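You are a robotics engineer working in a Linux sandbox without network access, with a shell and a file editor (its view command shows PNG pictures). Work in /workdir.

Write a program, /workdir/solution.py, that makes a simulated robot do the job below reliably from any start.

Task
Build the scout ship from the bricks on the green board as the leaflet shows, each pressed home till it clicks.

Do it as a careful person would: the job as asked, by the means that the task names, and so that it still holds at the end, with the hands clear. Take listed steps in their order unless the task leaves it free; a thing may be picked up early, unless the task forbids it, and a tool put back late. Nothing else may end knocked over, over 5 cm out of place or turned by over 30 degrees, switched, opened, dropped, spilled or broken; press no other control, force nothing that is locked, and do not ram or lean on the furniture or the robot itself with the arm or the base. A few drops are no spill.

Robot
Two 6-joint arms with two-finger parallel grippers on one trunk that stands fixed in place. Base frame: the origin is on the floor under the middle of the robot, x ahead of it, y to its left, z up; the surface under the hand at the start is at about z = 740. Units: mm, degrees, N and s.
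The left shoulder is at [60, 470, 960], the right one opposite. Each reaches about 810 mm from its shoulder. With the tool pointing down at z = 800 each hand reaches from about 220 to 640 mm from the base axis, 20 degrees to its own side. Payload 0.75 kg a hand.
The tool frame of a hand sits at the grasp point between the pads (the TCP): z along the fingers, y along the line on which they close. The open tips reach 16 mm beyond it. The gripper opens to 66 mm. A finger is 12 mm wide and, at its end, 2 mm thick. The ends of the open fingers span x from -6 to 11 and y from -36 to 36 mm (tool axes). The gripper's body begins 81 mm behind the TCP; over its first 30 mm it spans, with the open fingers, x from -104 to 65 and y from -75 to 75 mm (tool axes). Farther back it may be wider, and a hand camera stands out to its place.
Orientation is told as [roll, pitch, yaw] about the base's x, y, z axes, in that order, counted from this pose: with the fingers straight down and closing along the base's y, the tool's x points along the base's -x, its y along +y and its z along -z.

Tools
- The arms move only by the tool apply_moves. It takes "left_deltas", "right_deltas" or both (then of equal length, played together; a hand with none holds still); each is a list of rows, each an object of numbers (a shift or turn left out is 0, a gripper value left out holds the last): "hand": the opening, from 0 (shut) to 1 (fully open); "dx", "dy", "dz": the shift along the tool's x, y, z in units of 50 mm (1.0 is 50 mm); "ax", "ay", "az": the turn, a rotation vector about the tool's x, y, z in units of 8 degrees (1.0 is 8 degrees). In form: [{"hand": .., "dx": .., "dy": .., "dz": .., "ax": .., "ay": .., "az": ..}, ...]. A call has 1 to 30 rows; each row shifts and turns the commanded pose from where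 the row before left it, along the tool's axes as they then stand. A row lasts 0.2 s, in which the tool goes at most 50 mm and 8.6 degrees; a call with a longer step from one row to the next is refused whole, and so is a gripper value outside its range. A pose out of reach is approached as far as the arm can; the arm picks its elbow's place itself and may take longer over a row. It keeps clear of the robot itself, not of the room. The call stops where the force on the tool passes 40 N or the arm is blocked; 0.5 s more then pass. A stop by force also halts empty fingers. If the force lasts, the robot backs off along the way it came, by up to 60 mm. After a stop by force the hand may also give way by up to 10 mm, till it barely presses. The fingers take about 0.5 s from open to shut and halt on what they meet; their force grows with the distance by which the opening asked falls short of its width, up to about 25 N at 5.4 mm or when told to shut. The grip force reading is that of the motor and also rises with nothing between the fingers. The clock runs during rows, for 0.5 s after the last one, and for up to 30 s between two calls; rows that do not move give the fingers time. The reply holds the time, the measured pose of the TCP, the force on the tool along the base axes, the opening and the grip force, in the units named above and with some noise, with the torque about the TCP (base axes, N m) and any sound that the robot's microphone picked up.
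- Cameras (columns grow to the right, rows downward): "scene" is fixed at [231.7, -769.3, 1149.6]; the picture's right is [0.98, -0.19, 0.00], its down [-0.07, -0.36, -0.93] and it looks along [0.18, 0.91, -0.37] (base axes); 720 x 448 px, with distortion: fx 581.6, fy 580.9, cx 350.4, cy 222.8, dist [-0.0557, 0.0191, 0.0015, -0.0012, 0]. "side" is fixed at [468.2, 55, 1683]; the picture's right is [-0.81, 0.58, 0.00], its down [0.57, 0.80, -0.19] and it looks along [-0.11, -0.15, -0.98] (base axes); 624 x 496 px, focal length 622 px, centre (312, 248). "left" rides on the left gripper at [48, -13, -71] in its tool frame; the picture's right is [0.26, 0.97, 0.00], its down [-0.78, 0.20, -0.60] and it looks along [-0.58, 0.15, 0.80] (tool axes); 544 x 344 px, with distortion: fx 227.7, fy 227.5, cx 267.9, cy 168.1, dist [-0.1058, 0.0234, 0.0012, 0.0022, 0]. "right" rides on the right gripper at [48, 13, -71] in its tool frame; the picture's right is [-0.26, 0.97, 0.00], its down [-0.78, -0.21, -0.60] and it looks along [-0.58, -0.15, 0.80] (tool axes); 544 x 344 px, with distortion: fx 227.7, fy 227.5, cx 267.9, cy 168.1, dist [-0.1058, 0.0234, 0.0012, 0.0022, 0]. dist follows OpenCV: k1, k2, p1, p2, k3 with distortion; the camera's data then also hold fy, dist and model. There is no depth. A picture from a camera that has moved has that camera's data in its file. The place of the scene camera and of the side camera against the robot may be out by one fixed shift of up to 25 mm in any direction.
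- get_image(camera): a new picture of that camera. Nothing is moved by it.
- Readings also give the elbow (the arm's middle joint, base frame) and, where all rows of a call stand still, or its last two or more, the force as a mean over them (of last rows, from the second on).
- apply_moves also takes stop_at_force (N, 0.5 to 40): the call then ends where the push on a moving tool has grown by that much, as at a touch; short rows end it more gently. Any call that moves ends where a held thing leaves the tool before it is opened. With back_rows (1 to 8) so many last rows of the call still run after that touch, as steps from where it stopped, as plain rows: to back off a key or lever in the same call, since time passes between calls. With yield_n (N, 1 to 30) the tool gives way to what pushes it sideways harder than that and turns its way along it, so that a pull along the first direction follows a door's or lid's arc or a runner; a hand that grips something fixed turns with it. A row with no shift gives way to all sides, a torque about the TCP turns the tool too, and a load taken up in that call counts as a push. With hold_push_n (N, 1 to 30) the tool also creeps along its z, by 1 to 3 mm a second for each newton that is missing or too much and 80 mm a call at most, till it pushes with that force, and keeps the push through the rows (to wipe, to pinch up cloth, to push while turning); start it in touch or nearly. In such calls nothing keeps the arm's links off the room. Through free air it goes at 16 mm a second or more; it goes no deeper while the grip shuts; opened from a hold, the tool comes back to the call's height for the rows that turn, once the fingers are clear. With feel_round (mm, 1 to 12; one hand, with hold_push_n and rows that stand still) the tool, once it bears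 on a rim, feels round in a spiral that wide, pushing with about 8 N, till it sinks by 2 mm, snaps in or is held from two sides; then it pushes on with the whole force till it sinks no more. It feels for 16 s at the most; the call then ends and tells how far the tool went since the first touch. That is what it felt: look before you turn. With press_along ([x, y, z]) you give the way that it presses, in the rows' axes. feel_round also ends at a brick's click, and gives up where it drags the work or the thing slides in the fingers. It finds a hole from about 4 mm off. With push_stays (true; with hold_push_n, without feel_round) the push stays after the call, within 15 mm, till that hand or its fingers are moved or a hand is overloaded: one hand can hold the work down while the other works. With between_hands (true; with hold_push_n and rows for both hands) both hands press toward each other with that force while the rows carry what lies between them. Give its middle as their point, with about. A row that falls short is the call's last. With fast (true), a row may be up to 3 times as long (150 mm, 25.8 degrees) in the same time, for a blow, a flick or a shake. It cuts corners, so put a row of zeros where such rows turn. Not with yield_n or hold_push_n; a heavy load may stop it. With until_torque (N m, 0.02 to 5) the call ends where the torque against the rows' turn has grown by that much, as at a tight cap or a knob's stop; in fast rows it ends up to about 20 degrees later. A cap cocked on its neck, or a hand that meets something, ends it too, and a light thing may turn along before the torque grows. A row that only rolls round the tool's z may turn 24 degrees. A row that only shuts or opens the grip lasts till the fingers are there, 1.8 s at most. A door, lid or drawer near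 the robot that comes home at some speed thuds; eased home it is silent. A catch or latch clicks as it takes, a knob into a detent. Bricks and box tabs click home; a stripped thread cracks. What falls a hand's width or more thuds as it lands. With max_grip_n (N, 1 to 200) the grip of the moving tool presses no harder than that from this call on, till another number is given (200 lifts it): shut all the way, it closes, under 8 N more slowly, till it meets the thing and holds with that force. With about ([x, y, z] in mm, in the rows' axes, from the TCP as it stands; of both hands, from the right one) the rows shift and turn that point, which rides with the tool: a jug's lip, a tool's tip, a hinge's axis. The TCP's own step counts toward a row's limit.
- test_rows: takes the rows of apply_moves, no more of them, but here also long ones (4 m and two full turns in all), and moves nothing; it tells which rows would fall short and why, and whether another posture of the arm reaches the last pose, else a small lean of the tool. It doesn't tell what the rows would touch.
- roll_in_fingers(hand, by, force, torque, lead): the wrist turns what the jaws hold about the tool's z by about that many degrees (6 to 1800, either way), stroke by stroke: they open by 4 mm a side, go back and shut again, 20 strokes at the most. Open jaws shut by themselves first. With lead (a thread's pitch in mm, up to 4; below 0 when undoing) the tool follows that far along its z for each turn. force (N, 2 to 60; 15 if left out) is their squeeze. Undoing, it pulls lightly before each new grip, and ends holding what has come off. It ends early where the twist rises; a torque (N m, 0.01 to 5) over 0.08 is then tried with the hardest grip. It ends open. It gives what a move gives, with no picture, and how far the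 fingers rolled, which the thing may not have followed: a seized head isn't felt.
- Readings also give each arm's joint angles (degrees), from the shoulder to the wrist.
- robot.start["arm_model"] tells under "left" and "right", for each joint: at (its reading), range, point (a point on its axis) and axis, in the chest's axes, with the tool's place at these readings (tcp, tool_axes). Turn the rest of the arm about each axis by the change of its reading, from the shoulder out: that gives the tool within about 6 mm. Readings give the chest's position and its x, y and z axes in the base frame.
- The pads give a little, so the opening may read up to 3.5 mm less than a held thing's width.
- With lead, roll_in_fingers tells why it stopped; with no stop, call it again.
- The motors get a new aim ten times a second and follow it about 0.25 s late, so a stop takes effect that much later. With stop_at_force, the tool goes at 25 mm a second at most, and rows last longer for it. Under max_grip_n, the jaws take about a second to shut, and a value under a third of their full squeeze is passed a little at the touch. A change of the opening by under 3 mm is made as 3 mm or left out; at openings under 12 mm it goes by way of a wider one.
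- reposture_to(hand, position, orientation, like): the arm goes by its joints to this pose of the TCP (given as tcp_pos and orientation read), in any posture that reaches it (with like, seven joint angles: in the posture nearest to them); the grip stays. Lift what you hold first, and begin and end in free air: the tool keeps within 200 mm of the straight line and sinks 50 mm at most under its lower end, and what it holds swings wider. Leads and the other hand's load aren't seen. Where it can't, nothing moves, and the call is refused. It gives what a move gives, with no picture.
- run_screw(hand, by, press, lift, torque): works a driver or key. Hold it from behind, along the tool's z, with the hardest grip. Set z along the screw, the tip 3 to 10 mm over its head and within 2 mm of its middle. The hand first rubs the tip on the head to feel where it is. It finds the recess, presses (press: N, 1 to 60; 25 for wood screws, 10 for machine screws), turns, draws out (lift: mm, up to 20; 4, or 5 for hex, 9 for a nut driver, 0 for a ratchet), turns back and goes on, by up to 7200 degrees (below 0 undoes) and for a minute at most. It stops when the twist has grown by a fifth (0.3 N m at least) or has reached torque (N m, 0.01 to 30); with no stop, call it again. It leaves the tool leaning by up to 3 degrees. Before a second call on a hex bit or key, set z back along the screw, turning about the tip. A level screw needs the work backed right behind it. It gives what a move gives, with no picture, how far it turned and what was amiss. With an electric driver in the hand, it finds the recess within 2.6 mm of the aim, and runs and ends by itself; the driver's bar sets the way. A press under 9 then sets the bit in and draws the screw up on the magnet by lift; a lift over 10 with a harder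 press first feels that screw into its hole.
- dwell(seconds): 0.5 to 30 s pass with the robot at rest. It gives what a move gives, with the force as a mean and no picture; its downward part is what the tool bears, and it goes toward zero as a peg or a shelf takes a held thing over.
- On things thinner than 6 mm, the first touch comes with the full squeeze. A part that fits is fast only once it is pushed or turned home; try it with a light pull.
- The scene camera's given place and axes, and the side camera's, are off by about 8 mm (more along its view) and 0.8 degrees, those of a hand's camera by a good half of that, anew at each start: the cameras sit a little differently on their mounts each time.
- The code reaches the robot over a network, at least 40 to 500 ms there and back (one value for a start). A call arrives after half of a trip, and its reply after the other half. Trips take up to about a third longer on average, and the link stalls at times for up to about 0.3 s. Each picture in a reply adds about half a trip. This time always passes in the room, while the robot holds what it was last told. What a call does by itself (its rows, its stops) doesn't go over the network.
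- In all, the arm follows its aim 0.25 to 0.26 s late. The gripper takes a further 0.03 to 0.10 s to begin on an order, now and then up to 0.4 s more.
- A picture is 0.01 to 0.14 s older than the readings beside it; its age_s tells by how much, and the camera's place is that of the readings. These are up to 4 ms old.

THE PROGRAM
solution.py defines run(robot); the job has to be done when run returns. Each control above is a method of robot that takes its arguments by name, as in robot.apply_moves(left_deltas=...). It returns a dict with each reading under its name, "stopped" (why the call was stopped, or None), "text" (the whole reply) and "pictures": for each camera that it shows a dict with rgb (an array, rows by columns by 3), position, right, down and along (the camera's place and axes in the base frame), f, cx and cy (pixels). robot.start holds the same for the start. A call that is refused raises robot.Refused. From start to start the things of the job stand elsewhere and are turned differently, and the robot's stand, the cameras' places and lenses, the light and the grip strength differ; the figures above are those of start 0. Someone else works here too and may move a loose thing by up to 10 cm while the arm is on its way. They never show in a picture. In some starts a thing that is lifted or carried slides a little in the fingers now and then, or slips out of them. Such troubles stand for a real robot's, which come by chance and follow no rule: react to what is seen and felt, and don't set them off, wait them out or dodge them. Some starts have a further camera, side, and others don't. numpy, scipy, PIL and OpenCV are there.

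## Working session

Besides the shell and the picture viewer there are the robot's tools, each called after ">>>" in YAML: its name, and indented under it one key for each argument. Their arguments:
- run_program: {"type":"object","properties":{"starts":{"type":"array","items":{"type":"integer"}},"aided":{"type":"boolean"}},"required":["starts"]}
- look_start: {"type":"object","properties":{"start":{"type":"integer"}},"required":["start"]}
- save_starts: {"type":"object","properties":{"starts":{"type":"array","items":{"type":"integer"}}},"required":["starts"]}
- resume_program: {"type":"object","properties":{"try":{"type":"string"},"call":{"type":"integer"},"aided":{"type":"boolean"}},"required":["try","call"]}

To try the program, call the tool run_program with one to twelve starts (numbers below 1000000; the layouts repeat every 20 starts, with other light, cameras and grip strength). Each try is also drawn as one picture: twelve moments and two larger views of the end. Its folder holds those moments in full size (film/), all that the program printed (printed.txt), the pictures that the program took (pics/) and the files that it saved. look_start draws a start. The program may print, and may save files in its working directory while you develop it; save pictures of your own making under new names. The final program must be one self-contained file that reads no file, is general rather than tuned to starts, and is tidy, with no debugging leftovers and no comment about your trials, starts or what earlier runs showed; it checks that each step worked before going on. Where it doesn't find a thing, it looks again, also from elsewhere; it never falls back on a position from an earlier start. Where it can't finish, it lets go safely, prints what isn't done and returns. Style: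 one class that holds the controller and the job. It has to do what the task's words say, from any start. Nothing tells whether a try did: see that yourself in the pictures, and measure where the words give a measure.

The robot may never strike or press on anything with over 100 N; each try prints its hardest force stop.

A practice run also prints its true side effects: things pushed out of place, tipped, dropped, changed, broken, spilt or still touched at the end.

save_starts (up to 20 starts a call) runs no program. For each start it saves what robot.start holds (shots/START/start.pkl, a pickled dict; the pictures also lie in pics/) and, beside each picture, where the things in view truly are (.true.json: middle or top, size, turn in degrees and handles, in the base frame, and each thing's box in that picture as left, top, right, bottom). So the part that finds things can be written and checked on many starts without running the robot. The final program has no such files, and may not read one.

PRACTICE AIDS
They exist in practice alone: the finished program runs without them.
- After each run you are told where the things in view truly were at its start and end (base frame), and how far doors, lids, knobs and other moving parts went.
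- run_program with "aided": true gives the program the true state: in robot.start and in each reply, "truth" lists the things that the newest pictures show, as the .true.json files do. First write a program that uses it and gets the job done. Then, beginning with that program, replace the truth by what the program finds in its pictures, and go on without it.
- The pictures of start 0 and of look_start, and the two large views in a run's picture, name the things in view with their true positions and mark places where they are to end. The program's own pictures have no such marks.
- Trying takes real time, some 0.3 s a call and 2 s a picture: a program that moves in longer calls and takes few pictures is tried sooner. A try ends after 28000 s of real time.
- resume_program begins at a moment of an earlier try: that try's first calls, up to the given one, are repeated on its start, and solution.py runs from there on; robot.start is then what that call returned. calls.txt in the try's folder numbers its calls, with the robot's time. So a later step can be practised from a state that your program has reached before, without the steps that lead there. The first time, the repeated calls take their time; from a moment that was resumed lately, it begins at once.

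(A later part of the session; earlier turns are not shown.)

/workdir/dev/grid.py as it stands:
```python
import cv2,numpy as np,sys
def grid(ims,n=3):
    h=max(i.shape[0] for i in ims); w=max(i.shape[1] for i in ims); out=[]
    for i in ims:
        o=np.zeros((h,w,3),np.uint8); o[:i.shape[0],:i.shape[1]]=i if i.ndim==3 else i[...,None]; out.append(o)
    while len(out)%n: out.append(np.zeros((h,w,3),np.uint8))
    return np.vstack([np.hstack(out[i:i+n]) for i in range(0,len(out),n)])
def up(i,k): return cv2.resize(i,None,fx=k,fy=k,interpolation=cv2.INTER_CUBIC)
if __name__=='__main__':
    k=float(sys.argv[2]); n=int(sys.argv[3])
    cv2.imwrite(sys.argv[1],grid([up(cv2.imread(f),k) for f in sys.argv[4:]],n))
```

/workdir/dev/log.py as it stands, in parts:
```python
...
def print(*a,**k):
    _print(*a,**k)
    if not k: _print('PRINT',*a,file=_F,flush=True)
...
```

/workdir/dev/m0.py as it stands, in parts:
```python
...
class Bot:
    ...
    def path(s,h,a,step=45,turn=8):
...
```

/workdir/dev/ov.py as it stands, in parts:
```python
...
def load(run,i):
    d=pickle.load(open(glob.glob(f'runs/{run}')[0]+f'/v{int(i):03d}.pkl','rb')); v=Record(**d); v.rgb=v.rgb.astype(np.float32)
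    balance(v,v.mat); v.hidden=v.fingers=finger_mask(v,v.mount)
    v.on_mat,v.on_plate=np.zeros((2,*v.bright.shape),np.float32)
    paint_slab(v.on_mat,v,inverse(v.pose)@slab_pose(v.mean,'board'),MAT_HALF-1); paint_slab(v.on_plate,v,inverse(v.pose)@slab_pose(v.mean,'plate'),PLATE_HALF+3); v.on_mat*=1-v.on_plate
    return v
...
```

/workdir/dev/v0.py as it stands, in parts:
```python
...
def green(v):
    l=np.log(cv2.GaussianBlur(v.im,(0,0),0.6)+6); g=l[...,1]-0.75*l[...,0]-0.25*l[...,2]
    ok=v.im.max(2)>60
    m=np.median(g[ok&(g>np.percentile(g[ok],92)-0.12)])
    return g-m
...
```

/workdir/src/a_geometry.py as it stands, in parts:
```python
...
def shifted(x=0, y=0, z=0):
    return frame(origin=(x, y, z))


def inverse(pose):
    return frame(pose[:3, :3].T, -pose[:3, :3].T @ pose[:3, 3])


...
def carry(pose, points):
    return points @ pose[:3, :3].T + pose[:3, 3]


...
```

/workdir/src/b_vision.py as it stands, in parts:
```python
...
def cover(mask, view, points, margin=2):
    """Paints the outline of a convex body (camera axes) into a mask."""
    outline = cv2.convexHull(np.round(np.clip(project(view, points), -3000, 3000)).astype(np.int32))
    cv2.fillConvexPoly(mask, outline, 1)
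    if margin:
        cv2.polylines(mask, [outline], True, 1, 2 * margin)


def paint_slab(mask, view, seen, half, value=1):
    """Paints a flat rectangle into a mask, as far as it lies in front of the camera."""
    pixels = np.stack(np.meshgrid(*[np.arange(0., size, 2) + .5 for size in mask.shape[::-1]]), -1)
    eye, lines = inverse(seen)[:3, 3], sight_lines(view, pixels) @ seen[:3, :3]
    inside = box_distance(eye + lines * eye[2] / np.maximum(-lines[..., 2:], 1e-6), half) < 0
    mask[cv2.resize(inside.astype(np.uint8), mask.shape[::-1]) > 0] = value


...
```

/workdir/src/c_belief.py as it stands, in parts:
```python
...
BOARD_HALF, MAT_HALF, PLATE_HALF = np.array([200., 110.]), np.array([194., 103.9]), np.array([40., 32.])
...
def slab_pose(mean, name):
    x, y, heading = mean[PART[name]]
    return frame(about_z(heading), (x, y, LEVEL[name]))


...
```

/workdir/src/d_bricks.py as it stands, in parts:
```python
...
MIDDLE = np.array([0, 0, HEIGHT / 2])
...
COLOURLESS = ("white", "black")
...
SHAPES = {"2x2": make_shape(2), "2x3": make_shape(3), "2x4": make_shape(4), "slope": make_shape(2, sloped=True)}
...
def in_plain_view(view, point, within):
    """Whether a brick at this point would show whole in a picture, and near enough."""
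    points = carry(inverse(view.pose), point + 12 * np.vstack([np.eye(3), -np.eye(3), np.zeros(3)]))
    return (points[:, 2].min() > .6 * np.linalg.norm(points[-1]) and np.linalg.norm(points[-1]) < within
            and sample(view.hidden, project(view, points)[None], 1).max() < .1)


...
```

View /workdir/view/a.png

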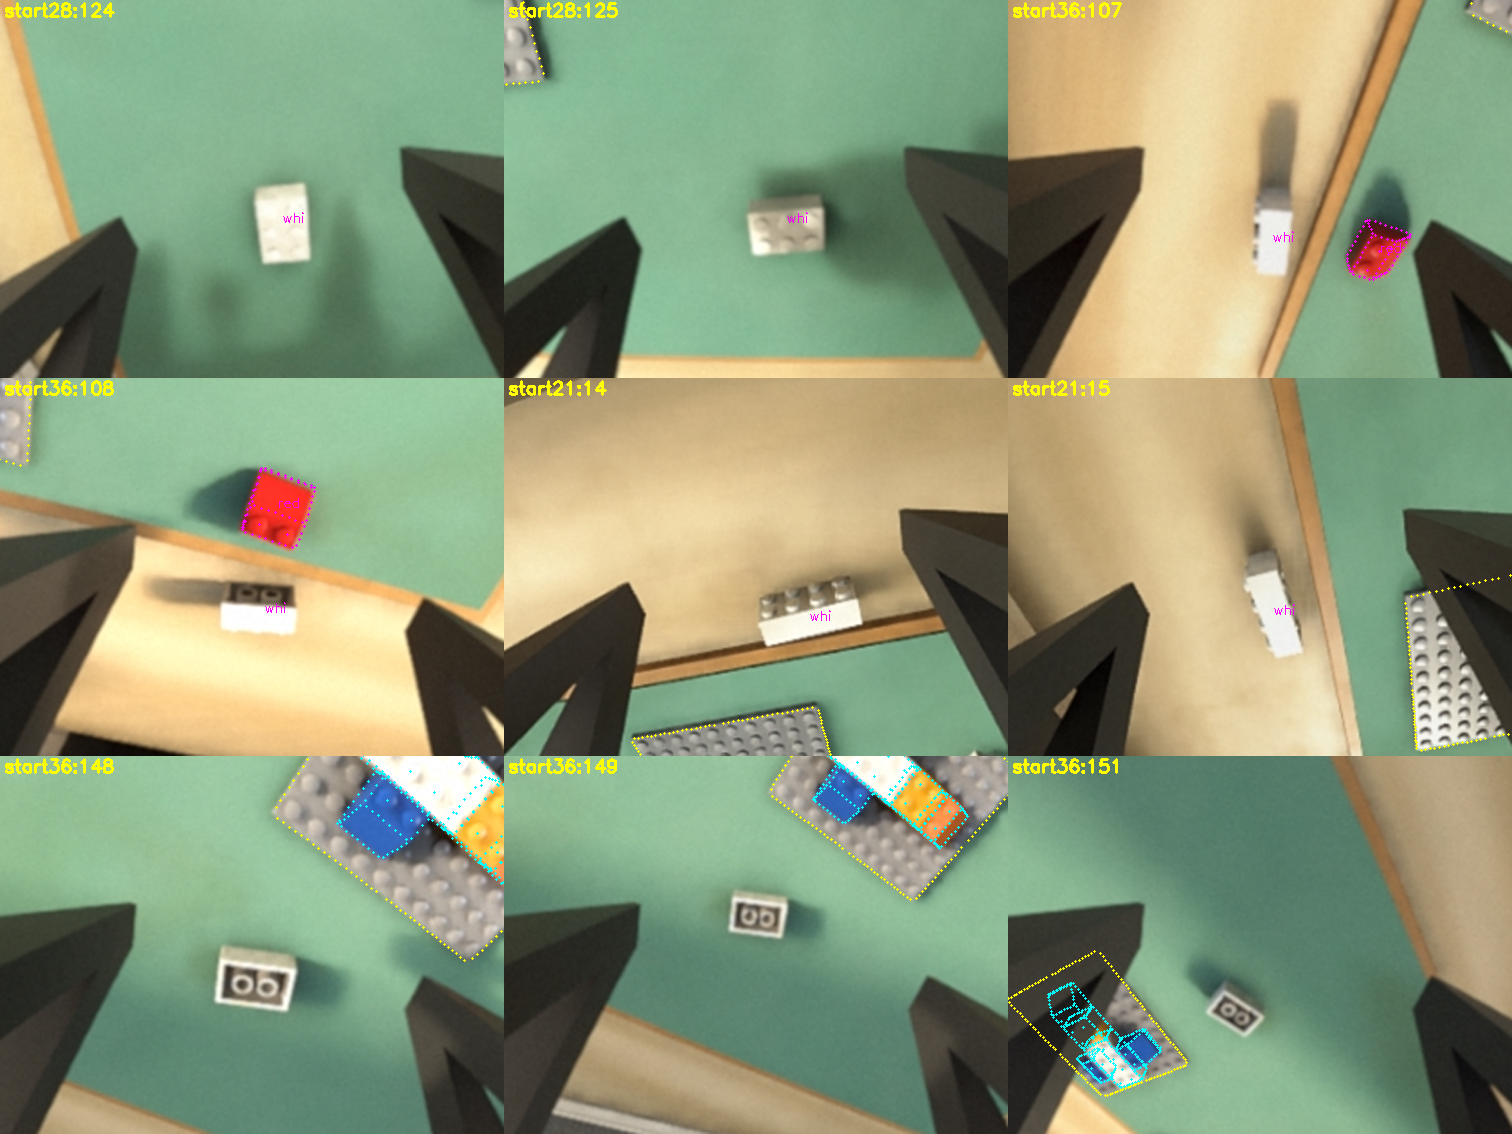

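```bash
cd /workdir && cat > dev/cs.py <<'E'
"""colour statistics per run: mat, table, and fitted white/black bricks"""
import sys; sys.path.insert(0,'dev')
from ov import *
def ground_masks(v):
    m=np.zeros((3,*v.bright.shape),np.float32); B=inverse(v.pose)@slab_pose(v.mean,'board')
    paint_slab(m[0],v,B@shifted(0,-60,-8),np.array([330,150])); paint_slab(m[1],v,B,BOARD_HALF+12)
    table=(m[0]>0)&(m[1]==0)&(v.fingers==0)&(v.bright>-.9)
    return (v.on_mat>0)&(v.fingers==0)&(v.green>.17),table
for d in sorted(glob.glob('runs/02[56]_*')):
    rows={'mat':[],'table':[],'white':[],'black':[]}
    for f in sorted(glob.glob(d+'/v*.pkl'))[4:130:2]:
        v=load(d[5:],f[-7:-4]); mat,table=ground_masks(v)
        for n,m in(('mat',mat),('table',table)):
            if m.sum()>3000: rows[n].append([np.median(x[m]) for x in(v.red,v.blue,v.bright)])
        for c,ce,p in v.loose:
            if c in COLOURLESS and p is not None and in_plain_view(v,ce,220):
                m=np.zeros_like(v.bright); cover(m,v,carry(inverse(v.pose)@p,(SHAPES['2x3' if c=='white' else 'slope'].corners-MIDDLE)*.7+MIDDLE),0); m=m>0
                if np.median(v.green[m])<.2 or c=='black': rows[c].append([np.median(v.red[m]),np.median(v.blue[m]),*np.percentile(v.bright[m],[20,50,85])])
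    def r(n,k): 
        a=np.array(rows[n]); return '      -      ' if not len(a) else f'{a[:,k].min():5.2f}..{a[:,k].max():5.2f}'
    print(d[9:].ljust(8),'matR',r('mat',0),'B',r('mat',1),'| tabB',r('table',1),'| whB',r('white',1),'L50',r('white',3),'| bkL20',r('black',2),'L50',r('black',3),'L85',r('black',4))
E
time python3 dev/cs.py
```

```text
start0   matR -0.35..-0.32 B -0.16..-0.13 | tabB -0.23..-0.17 | whB -0.04..-0.04 L50  0.21.. 0.30 | bkL20 -1.39..-1.39 L50 -1.32..-1.32 L85 -1.28..-1.28
start18  matR -0.35..-0.29 B -0.22..-0.12 | tabB -0.31..-0.16 | whB -0.03..-0.03 L50  0.38.. 0.38 | bkL20       -       L50       -       L85       -      
start5   matR -0.34..-0.32 B -0.17..-0.13 | tabB -0.28..-0.14 | whB -0.06..-0.04 L50  0.12.. 0.26 | bkL20       -       L50       -       L85       -      
start7   matR -0.34..-0.30 B -0.20..-0.12 | tabB -0.27..-0.02 | whB -0.07.. 0.01 L50  0.15.. 0.39 | bkL20       -       L50       -       L85       -      
start21  matR -0.35..-0.33 B -0.16..-0.12 | tabB -0.23..-0.18 | whB -0.04..-0.03 L50  0.31.. 0.33 | bkL20       -       L50       -       L85       -      
start22  matR -0.38..-0.34 B -0.16..-0.12 | tabB -0.24..-0.12 | whB -0.04.. 0.02 L50  0.21.. 0.33 | bkL20       -       L50       -       L85       -      
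start23  matR -0.35..-0.32 B -0.17..-0.13 | tabB -0.26..-0.18 | whB -0.09..-0.03 L50  0.05.. 0.35 | bkL20 -1.45..-1.45 L50 -1.26..-1.26 L85 -1.08..-1.08
start24  matR -0.36..-0.30 B -0.19..-0.12 | tabB -0.27..-0.16 | whB -0.11..-0.03 L50  0.14.. 0.64 | bkL20       -       L50       -       L85       -      
start26  matR -0.34..-0.33 B -0.14..-0.13 | tabB -0.23..-0.16 | whB -0.09..-0.08 L50  0.26.. 0.29 | bkL20 -1.70..-1.22 L50 -1.33..-1.02 L85 -1.18.. 0.05
start27  matR -0.35..-0.31 B -0.16..-0.12 | tabB -0.24..-0.15 | whB -0.07..-0.07 L50  0.16.. 0.45 | bkL20       -       L50       -       L85       -      
start28  matR -0.36..-0.33 B -0.16..-0.14 | tabB -0.25..-0.15 | whB -0.09.. 0.02 L50 -0.04.. 0.29 | bkL20       -       L50       -       L85       -      
start29  matR -0.34..-0.32 B -0.17..-0.12 | tabB -0.28..-0.15 | whB -0.10..-0.02 L50  0.15.. 0.39 | bkL20       -       L50       -       L85       -      
start30  matR -0.35..-0.32 B -0.18..-0.13 | tabB -0.23..-0.17 | whB -0.05..-0.01 L50  0.21.. 0.51 | bkL20       -       L50       -       L85       -      
start34  matR -0.36..-0.29 B -0.18..-0.14 | tabB -0.30..-0.10 | whB -0.05..-0.04 L50  0.28.. 0.41 | bkL20 -1.52..-1.52 L50 -1.40..-1.40 L85 -1.25..-1.25
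start36  matR -0.40..-0.33 B -0.16..-0.11 | tabB -0.25..-0.13 | whB -0.01..-0.01 L50  0.27.. 0.27 | bkL20       -       L50       -       L85       -      
start37  matR -0.36..-0.32 B -0.17..-0.13 | tabB -0.28..-0.15 | whB -0.04..-0.02 L50  0.19.. 0.29 | bkL20       -       L50       -       L85       -      
real	1m57.192s
user	1m55.939s
sys	0m1.122s
```

```bash
cd /workdir; wc -l src/*.py dev/*.py; cat dev/mk.sh dev/lg.sh; cat dev/log.py; cat dev/ed.py
```

```text
   126 src/a_geometry.py
   193 src/b_vision.py
   168 src/c_belief.py
   379 src/d_bricks.py
   156 src/e_room.py
   859 src/f_job.py
    12 dev/a1.py
    17 dev/a2.py
    33 dev/base.py
    12 dev/blob.py
    20 dev/cal1.py
    11 dev/col.py
    29 dev/col2.py
    11 dev/crops.py
    21 dev/cs.py
    25 dev/e1.py
    27 dev/e2.py
    34 dev/e3.py
    44 dev/e4.py
    37 dev/e5.py
    19 dev/e6.py
    35 dev/e7.py
    12 dev/ed.py
    74 dev/fing.py
    11 dev/g1.py
    11 dev/grid.py
    20 dev/h1.py
    21 dev/h2.py
    22 dev/k1.py
    22 dev/k2.py
    23 dev/ld.py
    18 dev/lo.py
    87 dev/log.py
    66 dev/m0.py
    10 dev/mont.py
    27 dev/ov.py
    41 dev/p1.py
    10 dev/plat.py
    13 dev/pushes.py
    12 dev/px.py
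    13 dev/s2.py
    13 dev/sh.py
     7 dev/show.py
     7 dev/snap.py
    11 dev/summ.py
     9 dev/sv.py
    18 dev/t1.py
    11 dev/t2.py
    27 dev/t3.py
    10 dev/t4.py
    38 dev/t5.py
     9 dev/t6.py
    14 dev/t7.py
    73 dev/v0.py
    42 dev/x1.py
    12 dev/x2.py
    16 dev/x3.py
    16 dev/x4.py
    32 dev/x5.py
     4 dev/xrun.py
  3150 total
cd /workdir && cat src/*.py dev/log.py "$@" > solution.py && python3 -m py_compile solution.py && echo built
grep -v "^  view\|^      t=\|^      seen\|SNAP\|^  held" /workdir/runs/$1/o.txt | cut -c1-${2:-130}

# ---- development only
import pickle, traceback, time
np.set_printoptions(precision=2,suppress=True,linewidth=200)
_F=open('o.txt','w')
def P(*a): print(*a,file=_F,flush=True)
_PICS=[]
def _wrap(name,after):
    f=getattr(ShipBuilder,name)
    def g(s,*a,**k):
        r=f(s,*a,**k); after(s,r,*a,**k); return r
    setattr(ShipBuilder,name,g)
def _digested(s,r,v,*a,**k):
    v.n=len(_PICS)
    d={k:getattr(v,k) for k in('hand','joints','opening','focal','centre','lens','pose','plate_bright')}; d['rgb']=v.rgb.astype(np.uint8)
    d.update(t=s.now['t'],mat=s.mat[v.hand],mount=s.mount(v.hand),mean=s.belief.mean.copy(),held=None if s.held is None else(s.held.colour,[k for k in SHAPES if SHAPES[k] is s.held.shape][0],s.held.pose.copy()),built=len(s.built),loose=[(b.colour,b.centre,b.pose) for b in s.loose])
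    _PICS.append(v.n); pickle.dump(d,open(f'v{v.n:03d}.pkl','wb'))
    P(f"  view {v.n} t={s.now['t']:.0f}",v.hand[0],{k[0]:(int(t.hits),int(t.free)) for k,t in getattr(v,'fits',{}).items()},s.belief.mean[42:],len(s.loose))
_wrap('digest',_digested)
def _fitted(s,r,b,vs):
    P('  fit',b.colour,b.centre,None if r is None else(round(r),round(b.score),b.flat,round(tilt_of(b.pose)),round(heading_of(b.pose))))
_wrap('fit',_fitted)
def sound(s): return [l for l in s.now['text'].split('\n') if ':' not in l or l.split(':')[0] not in s.now]
def sound(s): return [l for l in s.now['text'].split('\n') if not l.startswith(('t:','stops so','left_','right_','chest','left joints','right joints'))]
def _T(s): return f"t={s.now['t']:.0f}"
def _tr(s,col):
    return [(t['name'][:18],t['centre'],t.get('yaw'),t.get('tilt')) for t in s.now.get('truth',[]) if t['name'].startswith(col)]
_hear0=ShipBuilder.hear
def _hear(s,r):
    _hear0(s,r); z=sound(s)
    if 'pictures' in r and r['pictures'] and len(_PICS)>1: z=[l for l in z if 'heard' in l]
    if z: P('   ',_T(s),z)
ShipBuilder.hear=_hear
def _pre(name,before):
    f=getattr(ShipBuilder,name)
    def g(s,*a,**k):
        before(s,*a,**k); return f(s,*a,**k)
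    setattr(ShipBuilder,name,g)
def _adding(s,p): s.part=p; P('=====',p.colour,p.seat[:3,3],_T(s))
_pre('add',_adding)
_pre('take',lambda s,b,g:P('TAKE',_T(s),b.colour,g.hand,'cost',round(g.cost),'open',round(g.opening),'tooltilt',round(180-tilt_of(g.brick_pose@g.pose)),'q',s.reach(g.hand,g.brick_pose@g.pose).round(),'want',step_between(frame(DOWN),inverse(g.pose))))
_wrap('take',lambda s,r,b,g:P('  held',step_between(frame(DOWN),s.held.pose),s.opening(g.hand)))
_wrap('showing',lambda s,r,v,p:P('  showing',v.n,round(r,2)))
_wrap('set_fingers',lambda s,r,h,w,**k:P('    fingers',round(w),s.opening(h),'z',round(carry(s.tool(h),PAD)[2],2)))
_pre('close_on',lambda s,b,p,g:P('    close goal z',round(carry(p@g.pose,PAD)[2],2)))
for _n in('locate_plate','set_down','hover','land','press','let_go','recover','search'): _pre(_n,lambda s,*a,_n=_n:P(_n.upper(),_T(s)))
def _where(s,h):
    if not hasattr(s,'part'): return None
    T=inverse(s.seat(s.part))@s.tool(h)
    o=step_between(np.eye(4),T@s.held.pose) if s.held else carry(T,PAD)-[0,0,11.3]
    return o if np.abs(o[:2]).max()<15 else None
def _sent(s,r,h,*a,**k):
    o=_where(s,h)
    if o is not None and o[2]<20: P('     ',_T(s),o,s.now[h+'_contact_force'],s.opening(h))
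_wrap('send',_sent)
def _seen(s,r,h,n=False):
    if n: P('      seen',_where(s,h))
_wrap('look',_seen)
_wrap('check_grip',lambda s,r,v:P('  grip',v.n,round(s.held.score),np.r_[(carry(s.held.pose,MIDDLE)-carry(s.held.expected,MIDDLE))[::2],step_between(s.held.expected,s.held.pose)[4]],s.opening(s.held.hand)))
_wrap('land',lambda s,r,p:P('  landed',s.off_seat(p),'inhand',(carry(s.held.pose,MIDDLE)-carry(s.held.expected,MIDDLE))[::2],s.now[s.held.hand+'_contact_force']))
_wrap('slide',lambda s,r,p,pl,l:P('  slid',_T(s),pl,s.off_seat(p),s.now[s.held.hand+'_contact_force']))
_wrap('push',lambda s,r,h,a,m,o:P('  pushed',_T(s),round(r,2),_where(s,h),'clicks',s.clicks))
_print=print
def print(*a,**k):
    _print(*a,**k)
    if not k: _print('PRINT',*a,file=_F,flush=True)
class _Count:
    def __init__(s,r): s._r=r; s.n=0; s.start=r.start; s.Refused=r.Refused
    def __getattr__(s,k):
        f=getattr(s._r,k)
        def g(**a): s.n+=1; return f(**a)
        return g
class _Pk(pickle.Pickler):
    def persistent_id(s,o): return 'cycle' if isinstance(o,cycle) else next((k for k in SHAPES if SHAPES[k] is o),None)
class _Un(pickle.Unpickler):
    def persistent_load(s,k): return cycle(SEEKING) if k=='cycle' else SHAPES[k]
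def _snap(s,name,*a):
    d={k:v for k,v in vars(s).items() if k not in('robot','now','troubles')}
    with open(f's{s.robot.n:04d}.pkl','wb') as f: _Pk(f).dump((d,a))
    P('  SNAP',name,s.robot.n)
for _n in('add','build_in','set_down'): _pre(_n,lambda s,*a,_n=_n:_snap(s,_n,*a))
def restore(robot,run,n):
    s=ShipBuilder(_Count(robot)); d,a=_Un(open(f'/workdir/runs/{run}/s{n:04d}.pkl','rb')).load(); vars(s).update(d); s.robot.n=n
    return s,a
def run(robot):
    try: ShipBuilder(_Count(robot)).build()
    except Exception: P(traceback.format_exc()); print('EXC')
import re
A,B,C,D,E_,F=['/workdir/src/'+n for n in('a_geometry.py','b_vision.py','c_belief.py','d_bricks.py','e_room.py','f_job.py')]
L='/workdir/dev/log.py'
def sub(path, old, new):
    s=open(path).read(); assert s.count(old)==1,(path,old[:70],s.count(old)); open(path,'w').write(s.replace(old,new))
def method(name, new, path=F):
    """replace a whole method / function"""
    s=open(path).read()
    m=re.search(r'^( *)def '+name+r'\(',s,re.M); assert m,name
    ind=m[1]; n=re.search(r'\n\n(?:\n(?=\S)|(?= {0,%d}\S))'%len(ind),s[m.start():])
    end=m.start()+n.start()+1 if n else len(s)
    open(path,'w').write(s[:m.start()]+new.lstrip('\n')+s[end:])
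```

```bash
cd /workdir; cat src/a_geometry.py src/b_vision.py
```

```text
"""Builds the scout ship from the loose bricks, guided by the two hand cameras.

Units are mm, degrees and N. A pose is a 4 x 4 matrix. A brick's frame lies in the
middle of its underside, with x along its length or the way its slope faces.
"""
from itertools import cycle, islice, product
from types import SimpleNamespace as Record

import cv2
import numpy as np
from scipy.spatial.transform import Rotation

# ---------------------------------------------------------------- frames


def turn(vector):
    return cv2.Rodrigues(np.radians(np.array(vector, float)))[0]


def about_x(angle):
    return turn([angle, 0, 0])


def about_y(angle):
    return turn([0, angle, 0])


def about_z(angle):
    return turn([0, 0, angle])


def frame(rotation=np.eye(3), origin=(0, 0, 0)):
    pose = np.eye(4)
    pose[:3, :3], pose[:3, 3] = rotation, origin
    return pose


def shifted(x=0, y=0, z=0):
    return frame(origin=(x, y, z))


def inverse(pose):
    return frame(pose[:3, :3].T, -pose[:3, :3].T @ pose[:3, 3])


def moved(step):
    """The pose made by a shift and a rotation vector."""
    return frame(turn(step[3:]), step[:3])


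def step_between(first, second):
    """The shift and rotation vector that lead from one pose to another, in the first's axes."""
    change = inverse(first) @ second
    return np.r_[change[:3, 3], Rotation.from_matrix(change[:3, :3]).as_rotvec(degrees=True)]


def carry(pose, points):
    return points @ pose[:3, :3].T + pose[:3, 3]


def unit(vectors):
    return vectors / np.maximum(np.linalg.norm(vectors, axis=-1, keepdims=True), 1e-9)


def angle_between(first, second):
    return np.degrees(np.arccos(np.clip(unit(first) @ unit(second), -1, 1)))


def tilt_of(pose):
    return angle_between(pose[:3, 2], UP)


def heading_of(pose):
    return np.degrees(np.arctan2(pose[1, 0], pose[0, 0]))


def box_distance(points, half):
    """Signed distance of points from a box centred on the origin."""
    beyond = np.abs(points[..., :len(half)]) - half
    return np.linalg.norm(np.maximum(beyond, 0), axis=-1) + np.minimum(beyond.max(-1), 0)


UP = np.array([0., 0., 1.])
DOWN = np.diag([-1., 1., -1.])

# ---------------------------------------------------------------- the arms

HANDS = ("left", "right")
SHOULDER = {"left": np.array([60., 470., 960.]), "right": np.array([60., -470., 960.])}
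UPPER_ARM, UPPER_ARM_BEND, FOREARM, WRIST_TO_TCP = 305.82, 11.2, 300., 199.8
MOUNT = {"left": moved([48.05, -12.7, -71.8, -31.15, -23.97, 72.43]),
         "right": moved([48.15, 12.9, -71.1, -25.68, -33.38, 100.8])}
FULL_OPENING, TIP = 66., 16.


def forward(hand, joints):
    base, shoulder, elbow, twist, pitch, roll = joints
    swing = about_z(base)
    forearm = swing @ about_y(shoulder + elbow)
    wrist = UPPER_ARM * swing @ about_y(shoulder + UPPER_ARM_BEND)[:, 2] + FOREARM * forearm[:, 2]
    tool = forearm @ about_z(twist) @ about_y(pitch) @ about_z(roll)
    return frame(tool, SHOULDER[hand] + wrist + WRIST_TO_TCP * tool[:, 2])


def backward(hand, pose):
    """The elbow-up joint angles that reach a pose, or None."""
    wrist = pose[:3, 3] - WRIST_TO_TCP * pose[:3, 2] - SHOULDER[hand]
    span = np.linalg.norm(wrist)
    if not 100 < span < UPPER_ARM + FOREARM:
        return None
    base = np.degrees(np.arctan2(wrist[1], wrist[0]))
    slant = angle_between(wrist, UP)
    squares = UPPER_ARM ** 2 - FOREARM ** 2
    upper = slant - np.degrees(np.arccos((span ** 2 + squares) / (2 * UPPER_ARM * span)))
    fore = slant + np.degrees(np.arccos((span ** 2 - squares) / (2 * FOREARM * span)))
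    rest = (about_z(base) @ about_y(fore)).T @ pose[:3, :3]
    wrist_angles = np.degrees([np.arctan2(rest[1, 2], rest[0, 2]), np.arccos(np.clip(rest[2, 2], -1, 1)),
                               np.arctan2(rest[2, 1], -rest[2, 0])])
    return np.r_[base, upper - UPPER_ARM_BEND, fore - upper + UPPER_ARM_BEND, wrist_angles]


def finger_points(opening, side, heights):
    """Corners of one finger's cross-sections at these distances behind its tip (tool axes)."""
    return np.array([[x, side * (opening / 2 + y), TIP - h] for h in heights
                     for x in (9.43 + .204 * h, -.31 - .36 * h) for y in (.1 * h, 2.2 + .422 * h)])

# ---------------------------------------------------------------- pictures

MAT_COLOUR = np.array([.70, 1., .865])


def make_view(picture, hand, joints, opening):
    focal = np.array([picture["f"], picture.get("fy", picture["f"])], float)
    return Record(hand=hand, joints=joints, opening=opening, rgb=picture["rgb"].astype(np.float32), focal=focal,
                  centre=np.array([picture["cx"], picture["cy"]], float) - .5,
                  lens=np.array(picture.get("dist", np.zeros(5)), float))


def project(view, points):
    """Pixels of points given in the camera's axes."""
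    depth = np.maximum(points[..., 2], 1.)
    x, y = points[..., 0] / depth, points[..., 1] / depth
    r = np.minimum(x * x + y * y, 4)
    k1, k2, p1, p2, k3 = view.lens
    gain = 1 + r * (k1 + r * (k2 + r * k3))
    bent = np.stack([x * gain + 2 * p1 * x * y + p2 * (r + 2 * x * x),
                     y * gain + 2 * p2 * x * y + p1 * (r + 2 * y * y)], -1)
    return bent * view.focal + view.centre


def sight_lines(view, pixels):
    """Unit directions, in the camera's axes, of pixels."""
    flat = ((pixels - view.centre) / view.focal).reshape(-1, 1, 2)
    flat = cv2.undistortPoints(flat, np.eye(3), view.lens).reshape(pixels.shape)
    return unit(np.concatenate([flat, np.ones_like(flat[..., :1])], -1))


def sample(image, pixels, outside=None):
    places = pixels.reshape(-1, pixels.shape[-2], 2).astype(np.float32)
    border = dict(borderMode=cv2.BORDER_REPLICATE) if outside is None else dict(borderValue=outside)
    return cv2.remap(image, places, None, cv2.INTER_LINEAR, **border).reshape(pixels.shape[:-1] + image.shape[2:])


def mat_colour(rgb):
    """Colour of the greenest large patch of a picture, and the share of the picture that it covers."""
    smooth = cv2.blur(rgb, (5, 5))[::2, ::2].reshape(-1, 3)
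    lit = smooth[smooth[:, 1] > 45]
    if len(lit) < 500:
        return MAT_COLOUR * 128, 0.
    green = np.log(lit + 5) @ [-.75, 1, -.25]
    patch = green > np.percentile(green, 96) - .1
    return np.median(lit[patch], 0), patch.sum() / len(smooth) * (np.median(green[patch]) > .08)


def balance(view, mat):
    """Adds maps of redness, blueness, brightness and greenness, freed of the camera's colour cast."""
    level = np.log(cv2.GaussianBlur(view.rgb, (0, 0), .6) * (MAT_COLOUR / mat).astype(np.float32) + .05)
    view.red, view.blue = level[..., 0] - level[..., 1], level[..., 2] - level[..., 1]
    view.green = -.75 * view.red - .25 * view.blue
    view.bright = level.max(-1)
    view.tones = 100 * np.log(cv2.GaussianBlur(view.rgb, (0, 0), .5) + 25)
    view.ridges = ridge_maps(view.tones, 5)
    on_mat = (np.abs(view.green - .27) < .06) & (np.abs(view.blue + .13) < .1)
    if on_mat.sum() > 2000:
        view.bright -= np.median(view.bright[on_mat])


def cover(mask, view, points, margin=2):
    """Paints the outline of a convex body (camera axes) into a mask."""
    outline = cv2.convexHull(np.round(np.clip(project(view, points), -3000, 3000)).astype(np.int32))
    cv2.fillConvexPoly(mask, outline, 1)
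    if margin:
        cv2.polylines(mask, [outline], True, 1, 2 * margin)


def paint_slab(mask, view, seen, half, value=1):
    """Paints a flat rectangle into a mask, as far as it lies in front of the camera."""
    pixels = np.stack(np.meshgrid(*[np.arange(0., size, 2) + .5 for size in mask.shape[::-1]]), -1)
    eye, lines = inverse(seen)[:3, 3], sight_lines(view, pixels) @ seen[:3, :3]
    inside = box_distance(eye + lines * eye[2] / np.maximum(-lines[..., 2:], 1e-6), half) < 0
    mask[cv2.resize(inside.astype(np.uint8), mask.shape[::-1]) > 0] = value


def finger_mask(view, mount):
    mask = np.zeros(view.rgb.shape[:2], np.float32)
    for side in (-1, 1):
        cover(mask, view, carry(inverse(mount), finger_points(view.opening, side, (0, 40, 80))))
        knuckle = np.array([[x, side * (view.opening / 2 + y), z]
                            for x, y, z in product((-30, 0, 22), (8, 38), (-32, -50, -75))])
        cover(mask, view, carry(inverse(mount), knuckle))
    return mask


def edge_pixels(view, seen, edges):
    """Pixels of edge samples and their normals, which point away from the body."""
    pixels = project(view, carry(seen, edges.points))
    along = unit(project(view, carry(seen, edges.points + .2 * edges.along)) - pixels)
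    normals = along[:, ::-1] * [1, -1]
    outward = project(view, carry(seen, edges.points + .2 * edges.outward)) - pixels
    return pixels, normals * np.where((outward * normals).sum(1) < 0, -1, 1)[:, None]


def strongest_step(image, pixels, normals, reach):
    """Offset and size of the best edge along each normal: a fall of a plain map, any change of a colour one."""
    offsets = np.arange(-reach - 1.5, reach + 1.51, .5)
    across = normals[:, None, None, ::-1] * [1, -1] * np.array([-1., 0., 1.])[:, None]
    profile = sample(image, pixels[:, None, None] + offsets[:, None, None] * normals[:, None, None] + across).mean(2)
    fall = profile[:, :-4] - profile[:, 4:]
    if fall.ndim == 3:
        fall = np.linalg.norm(fall, axis=-1)
    best, rows = fall[:, 1:-1].argmax(1) + 1, np.arange(len(fall))
    before, peak, after = fall[rows, best - 1], fall[rows, best], fall[rows, best + 1]
    fine = np.clip((before - after) / np.minimum(before - 2 * peak + after, -1e-6), -1, 1) / 4
    return offsets[best + 2] + fine, peak * (peak >= np.maximum(before, after))


def edge_terms(view, image, seen, edges, reach, least, hidden):
    """Normal equations for a step of the pose `seen` (thing in camera) that lays its edges on the picture's."""
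    pixels, normals = edge_pixels(view, seen, edges)
    offsets, strength = strongest_step(image, pixels, normals, reach)
    free = sample(hidden, np.stack([pixels, pixels + (offsets + 2)[:, None] * normals,
                                    pixels + (offsets - 2)[:, None] * normals]), 1).max(0) < .1
    free &= edges.weight > 0
    nudges = np.concatenate([np.broadcast_to(np.eye(3)[:, None], (3, len(pixels), 3)),
                             np.radians(np.cross(np.eye(3)[:, None], edges.points))])
    slopes = ((project(view, carry(seen, edges.points + .01 * nudges)) - pixels) * normals).sum(-1).T / .01
    found = free & (strength > least)
    weights = found * edges.weight / (1 + (offsets / (.4 * reach)) ** 2) ** 2
    return Record(matrix=slopes.T @ (slopes * weights[:, None]), vector=slopes.T @ (weights * offsets),
                  free=free.sum(), hits=(found & (np.abs(offsets) < 1)).sum())


def ridge_maps(image, half_strength):
    """For eight directions, how plainly the colour changes that way at each pixel, from 0 to 1."""
    slopes = np.stack([cv2.Sobel(image, -1, 1, 0), cv2.Sobel(image, -1, 0, 1)], -1) / 8
    change = [np.linalg.norm(slopes @ about_z(22.5 * k)[:2, 0], axis=-1) for k in range(8)]
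    return np.array([cv2.GaussianBlur(c / (c + half_strength), (0, 0), 1) for c in change], np.float32)


def ridge_slots(normals):
    return np.round(np.degrees(np.arctan2(normals[..., 1], normals[..., 0])) / 22.5).astype(int) % 8


def edge_support(view, seen, edges, shifts, hidden):
    """How well a picture bears out these edges when the pose `seen` is shifted by each of these (camera axes)."""
    pixels = project(view, carry(seen, edges.points) + shifts[:, None])
    height, width = hidden.shape
    stacked = np.clip(pixels, 0, [width - 1, height - 1])
    stacked[..., 1] += height * ridge_slots(edge_pixels(view, seen, edges)[1])
    support = (sample(view.ridges.reshape(-1, width), stacked) - .3) * (1 - sample(hidden, pixels, 1))
    return support @ edges.weight


def slab_edges(half, levels, eye, spacing, noise):
    """Samples on the outline of a flat rectangle; `levels` are its heights on the sides away from and toward `eye`."""
    points, along, outward = [], [], []
    for axis, side in product((0, 1), (-1, 1)):
        normal, tangent = np.eye(3)[axis] * side, np.eye(3)[1 - axis]
        level = levels[int(eye @ normal > half[axis])]
        for t in np.arange(spacing, half[1 - axis], spacing):
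            points += [normal * half[axis] + tangent * t * sign + UP * level for sign in (-1, 1)]
            along += [tangent] * 2
            outward += [normal] * 2
    return Record(points=np.array(points), along=np.array(along), outward=np.array(outward),
                  weight=np.full(len(points), noise ** -2))


def finger_edges(opening):
    """Samples on the outline of both fingertips as the hand's camera sees them (tool axes)."""
    points, along, outward = [], [], []
    for side in (-1, 1):
        corners = finger_points(opening, side, (0, 28))
        for first, last, count, away in ((0, 2, 7, [0, 0, 1]), (1, 5, 14, [1, side * .3, .4]),
                                         (2, 6, 14, [-1, -side * .3, .4])):
            span = corners[last] - corners[first]
            points += [corners[first] + span * t for t in np.linspace(.15, .85, count)]
            along += [unit(span)] * count
            outward += [away] * count
    return Record(points=np.array(points), along=np.array(along), outward=np.array(outward, float), weight=2.)


def fit_mount(view):
    """The camera's pose in the tool frame, from where the fingertips show; None if they aren't found."""
    nominal, edges = MOUNT[view.hand], finger_edges(view.opening)
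    shade = cv2.GaussianBlur(np.clip(view.bright, -1.1, -.2), (0, 0), 1.5)
    shifts = np.stack(np.meshgrid(*[np.arange(-45., 46., 1.5)] * 2), -1).reshape(-1, 1, 2)
    guesses = []
    for depth in range(-20, 21, 4):
        pixels, normals = edge_pixels(view, inverse(nominal @ shifted(z=depth)), edges)
        score = (sample(shade, shifts + pixels + 2.5 * normals) - sample(shade, shifts + pixels - 2.5 * normals)).sum(1)
        slide = -shifts[score.argmax(), 0] * (90 - depth) / view.focal
        guesses.append((score.max(), nominal @ shifted(*slide, depth)))
    mount = max(guesses, key=lambda guess: guess[0])[1]
    prior = np.diag(np.repeat([8., .4], 3) ** -2.)
    for reach in (8, 6, 4, 3, 2, 2, 2):
        terms = edge_terms(view, -view.rgb.mean(-1), inverse(mount), edges, reach, 10, np.zeros_like(view.bright))
        off = step_between(np.eye(4), mount @ inverse(nominal))
        mount = inverse(moved(np.linalg.solve(terms.matrix + prior, terms.vector + prior @ off))) @ mount
    return mount if terms.hits > .5 * terms.free else None
```

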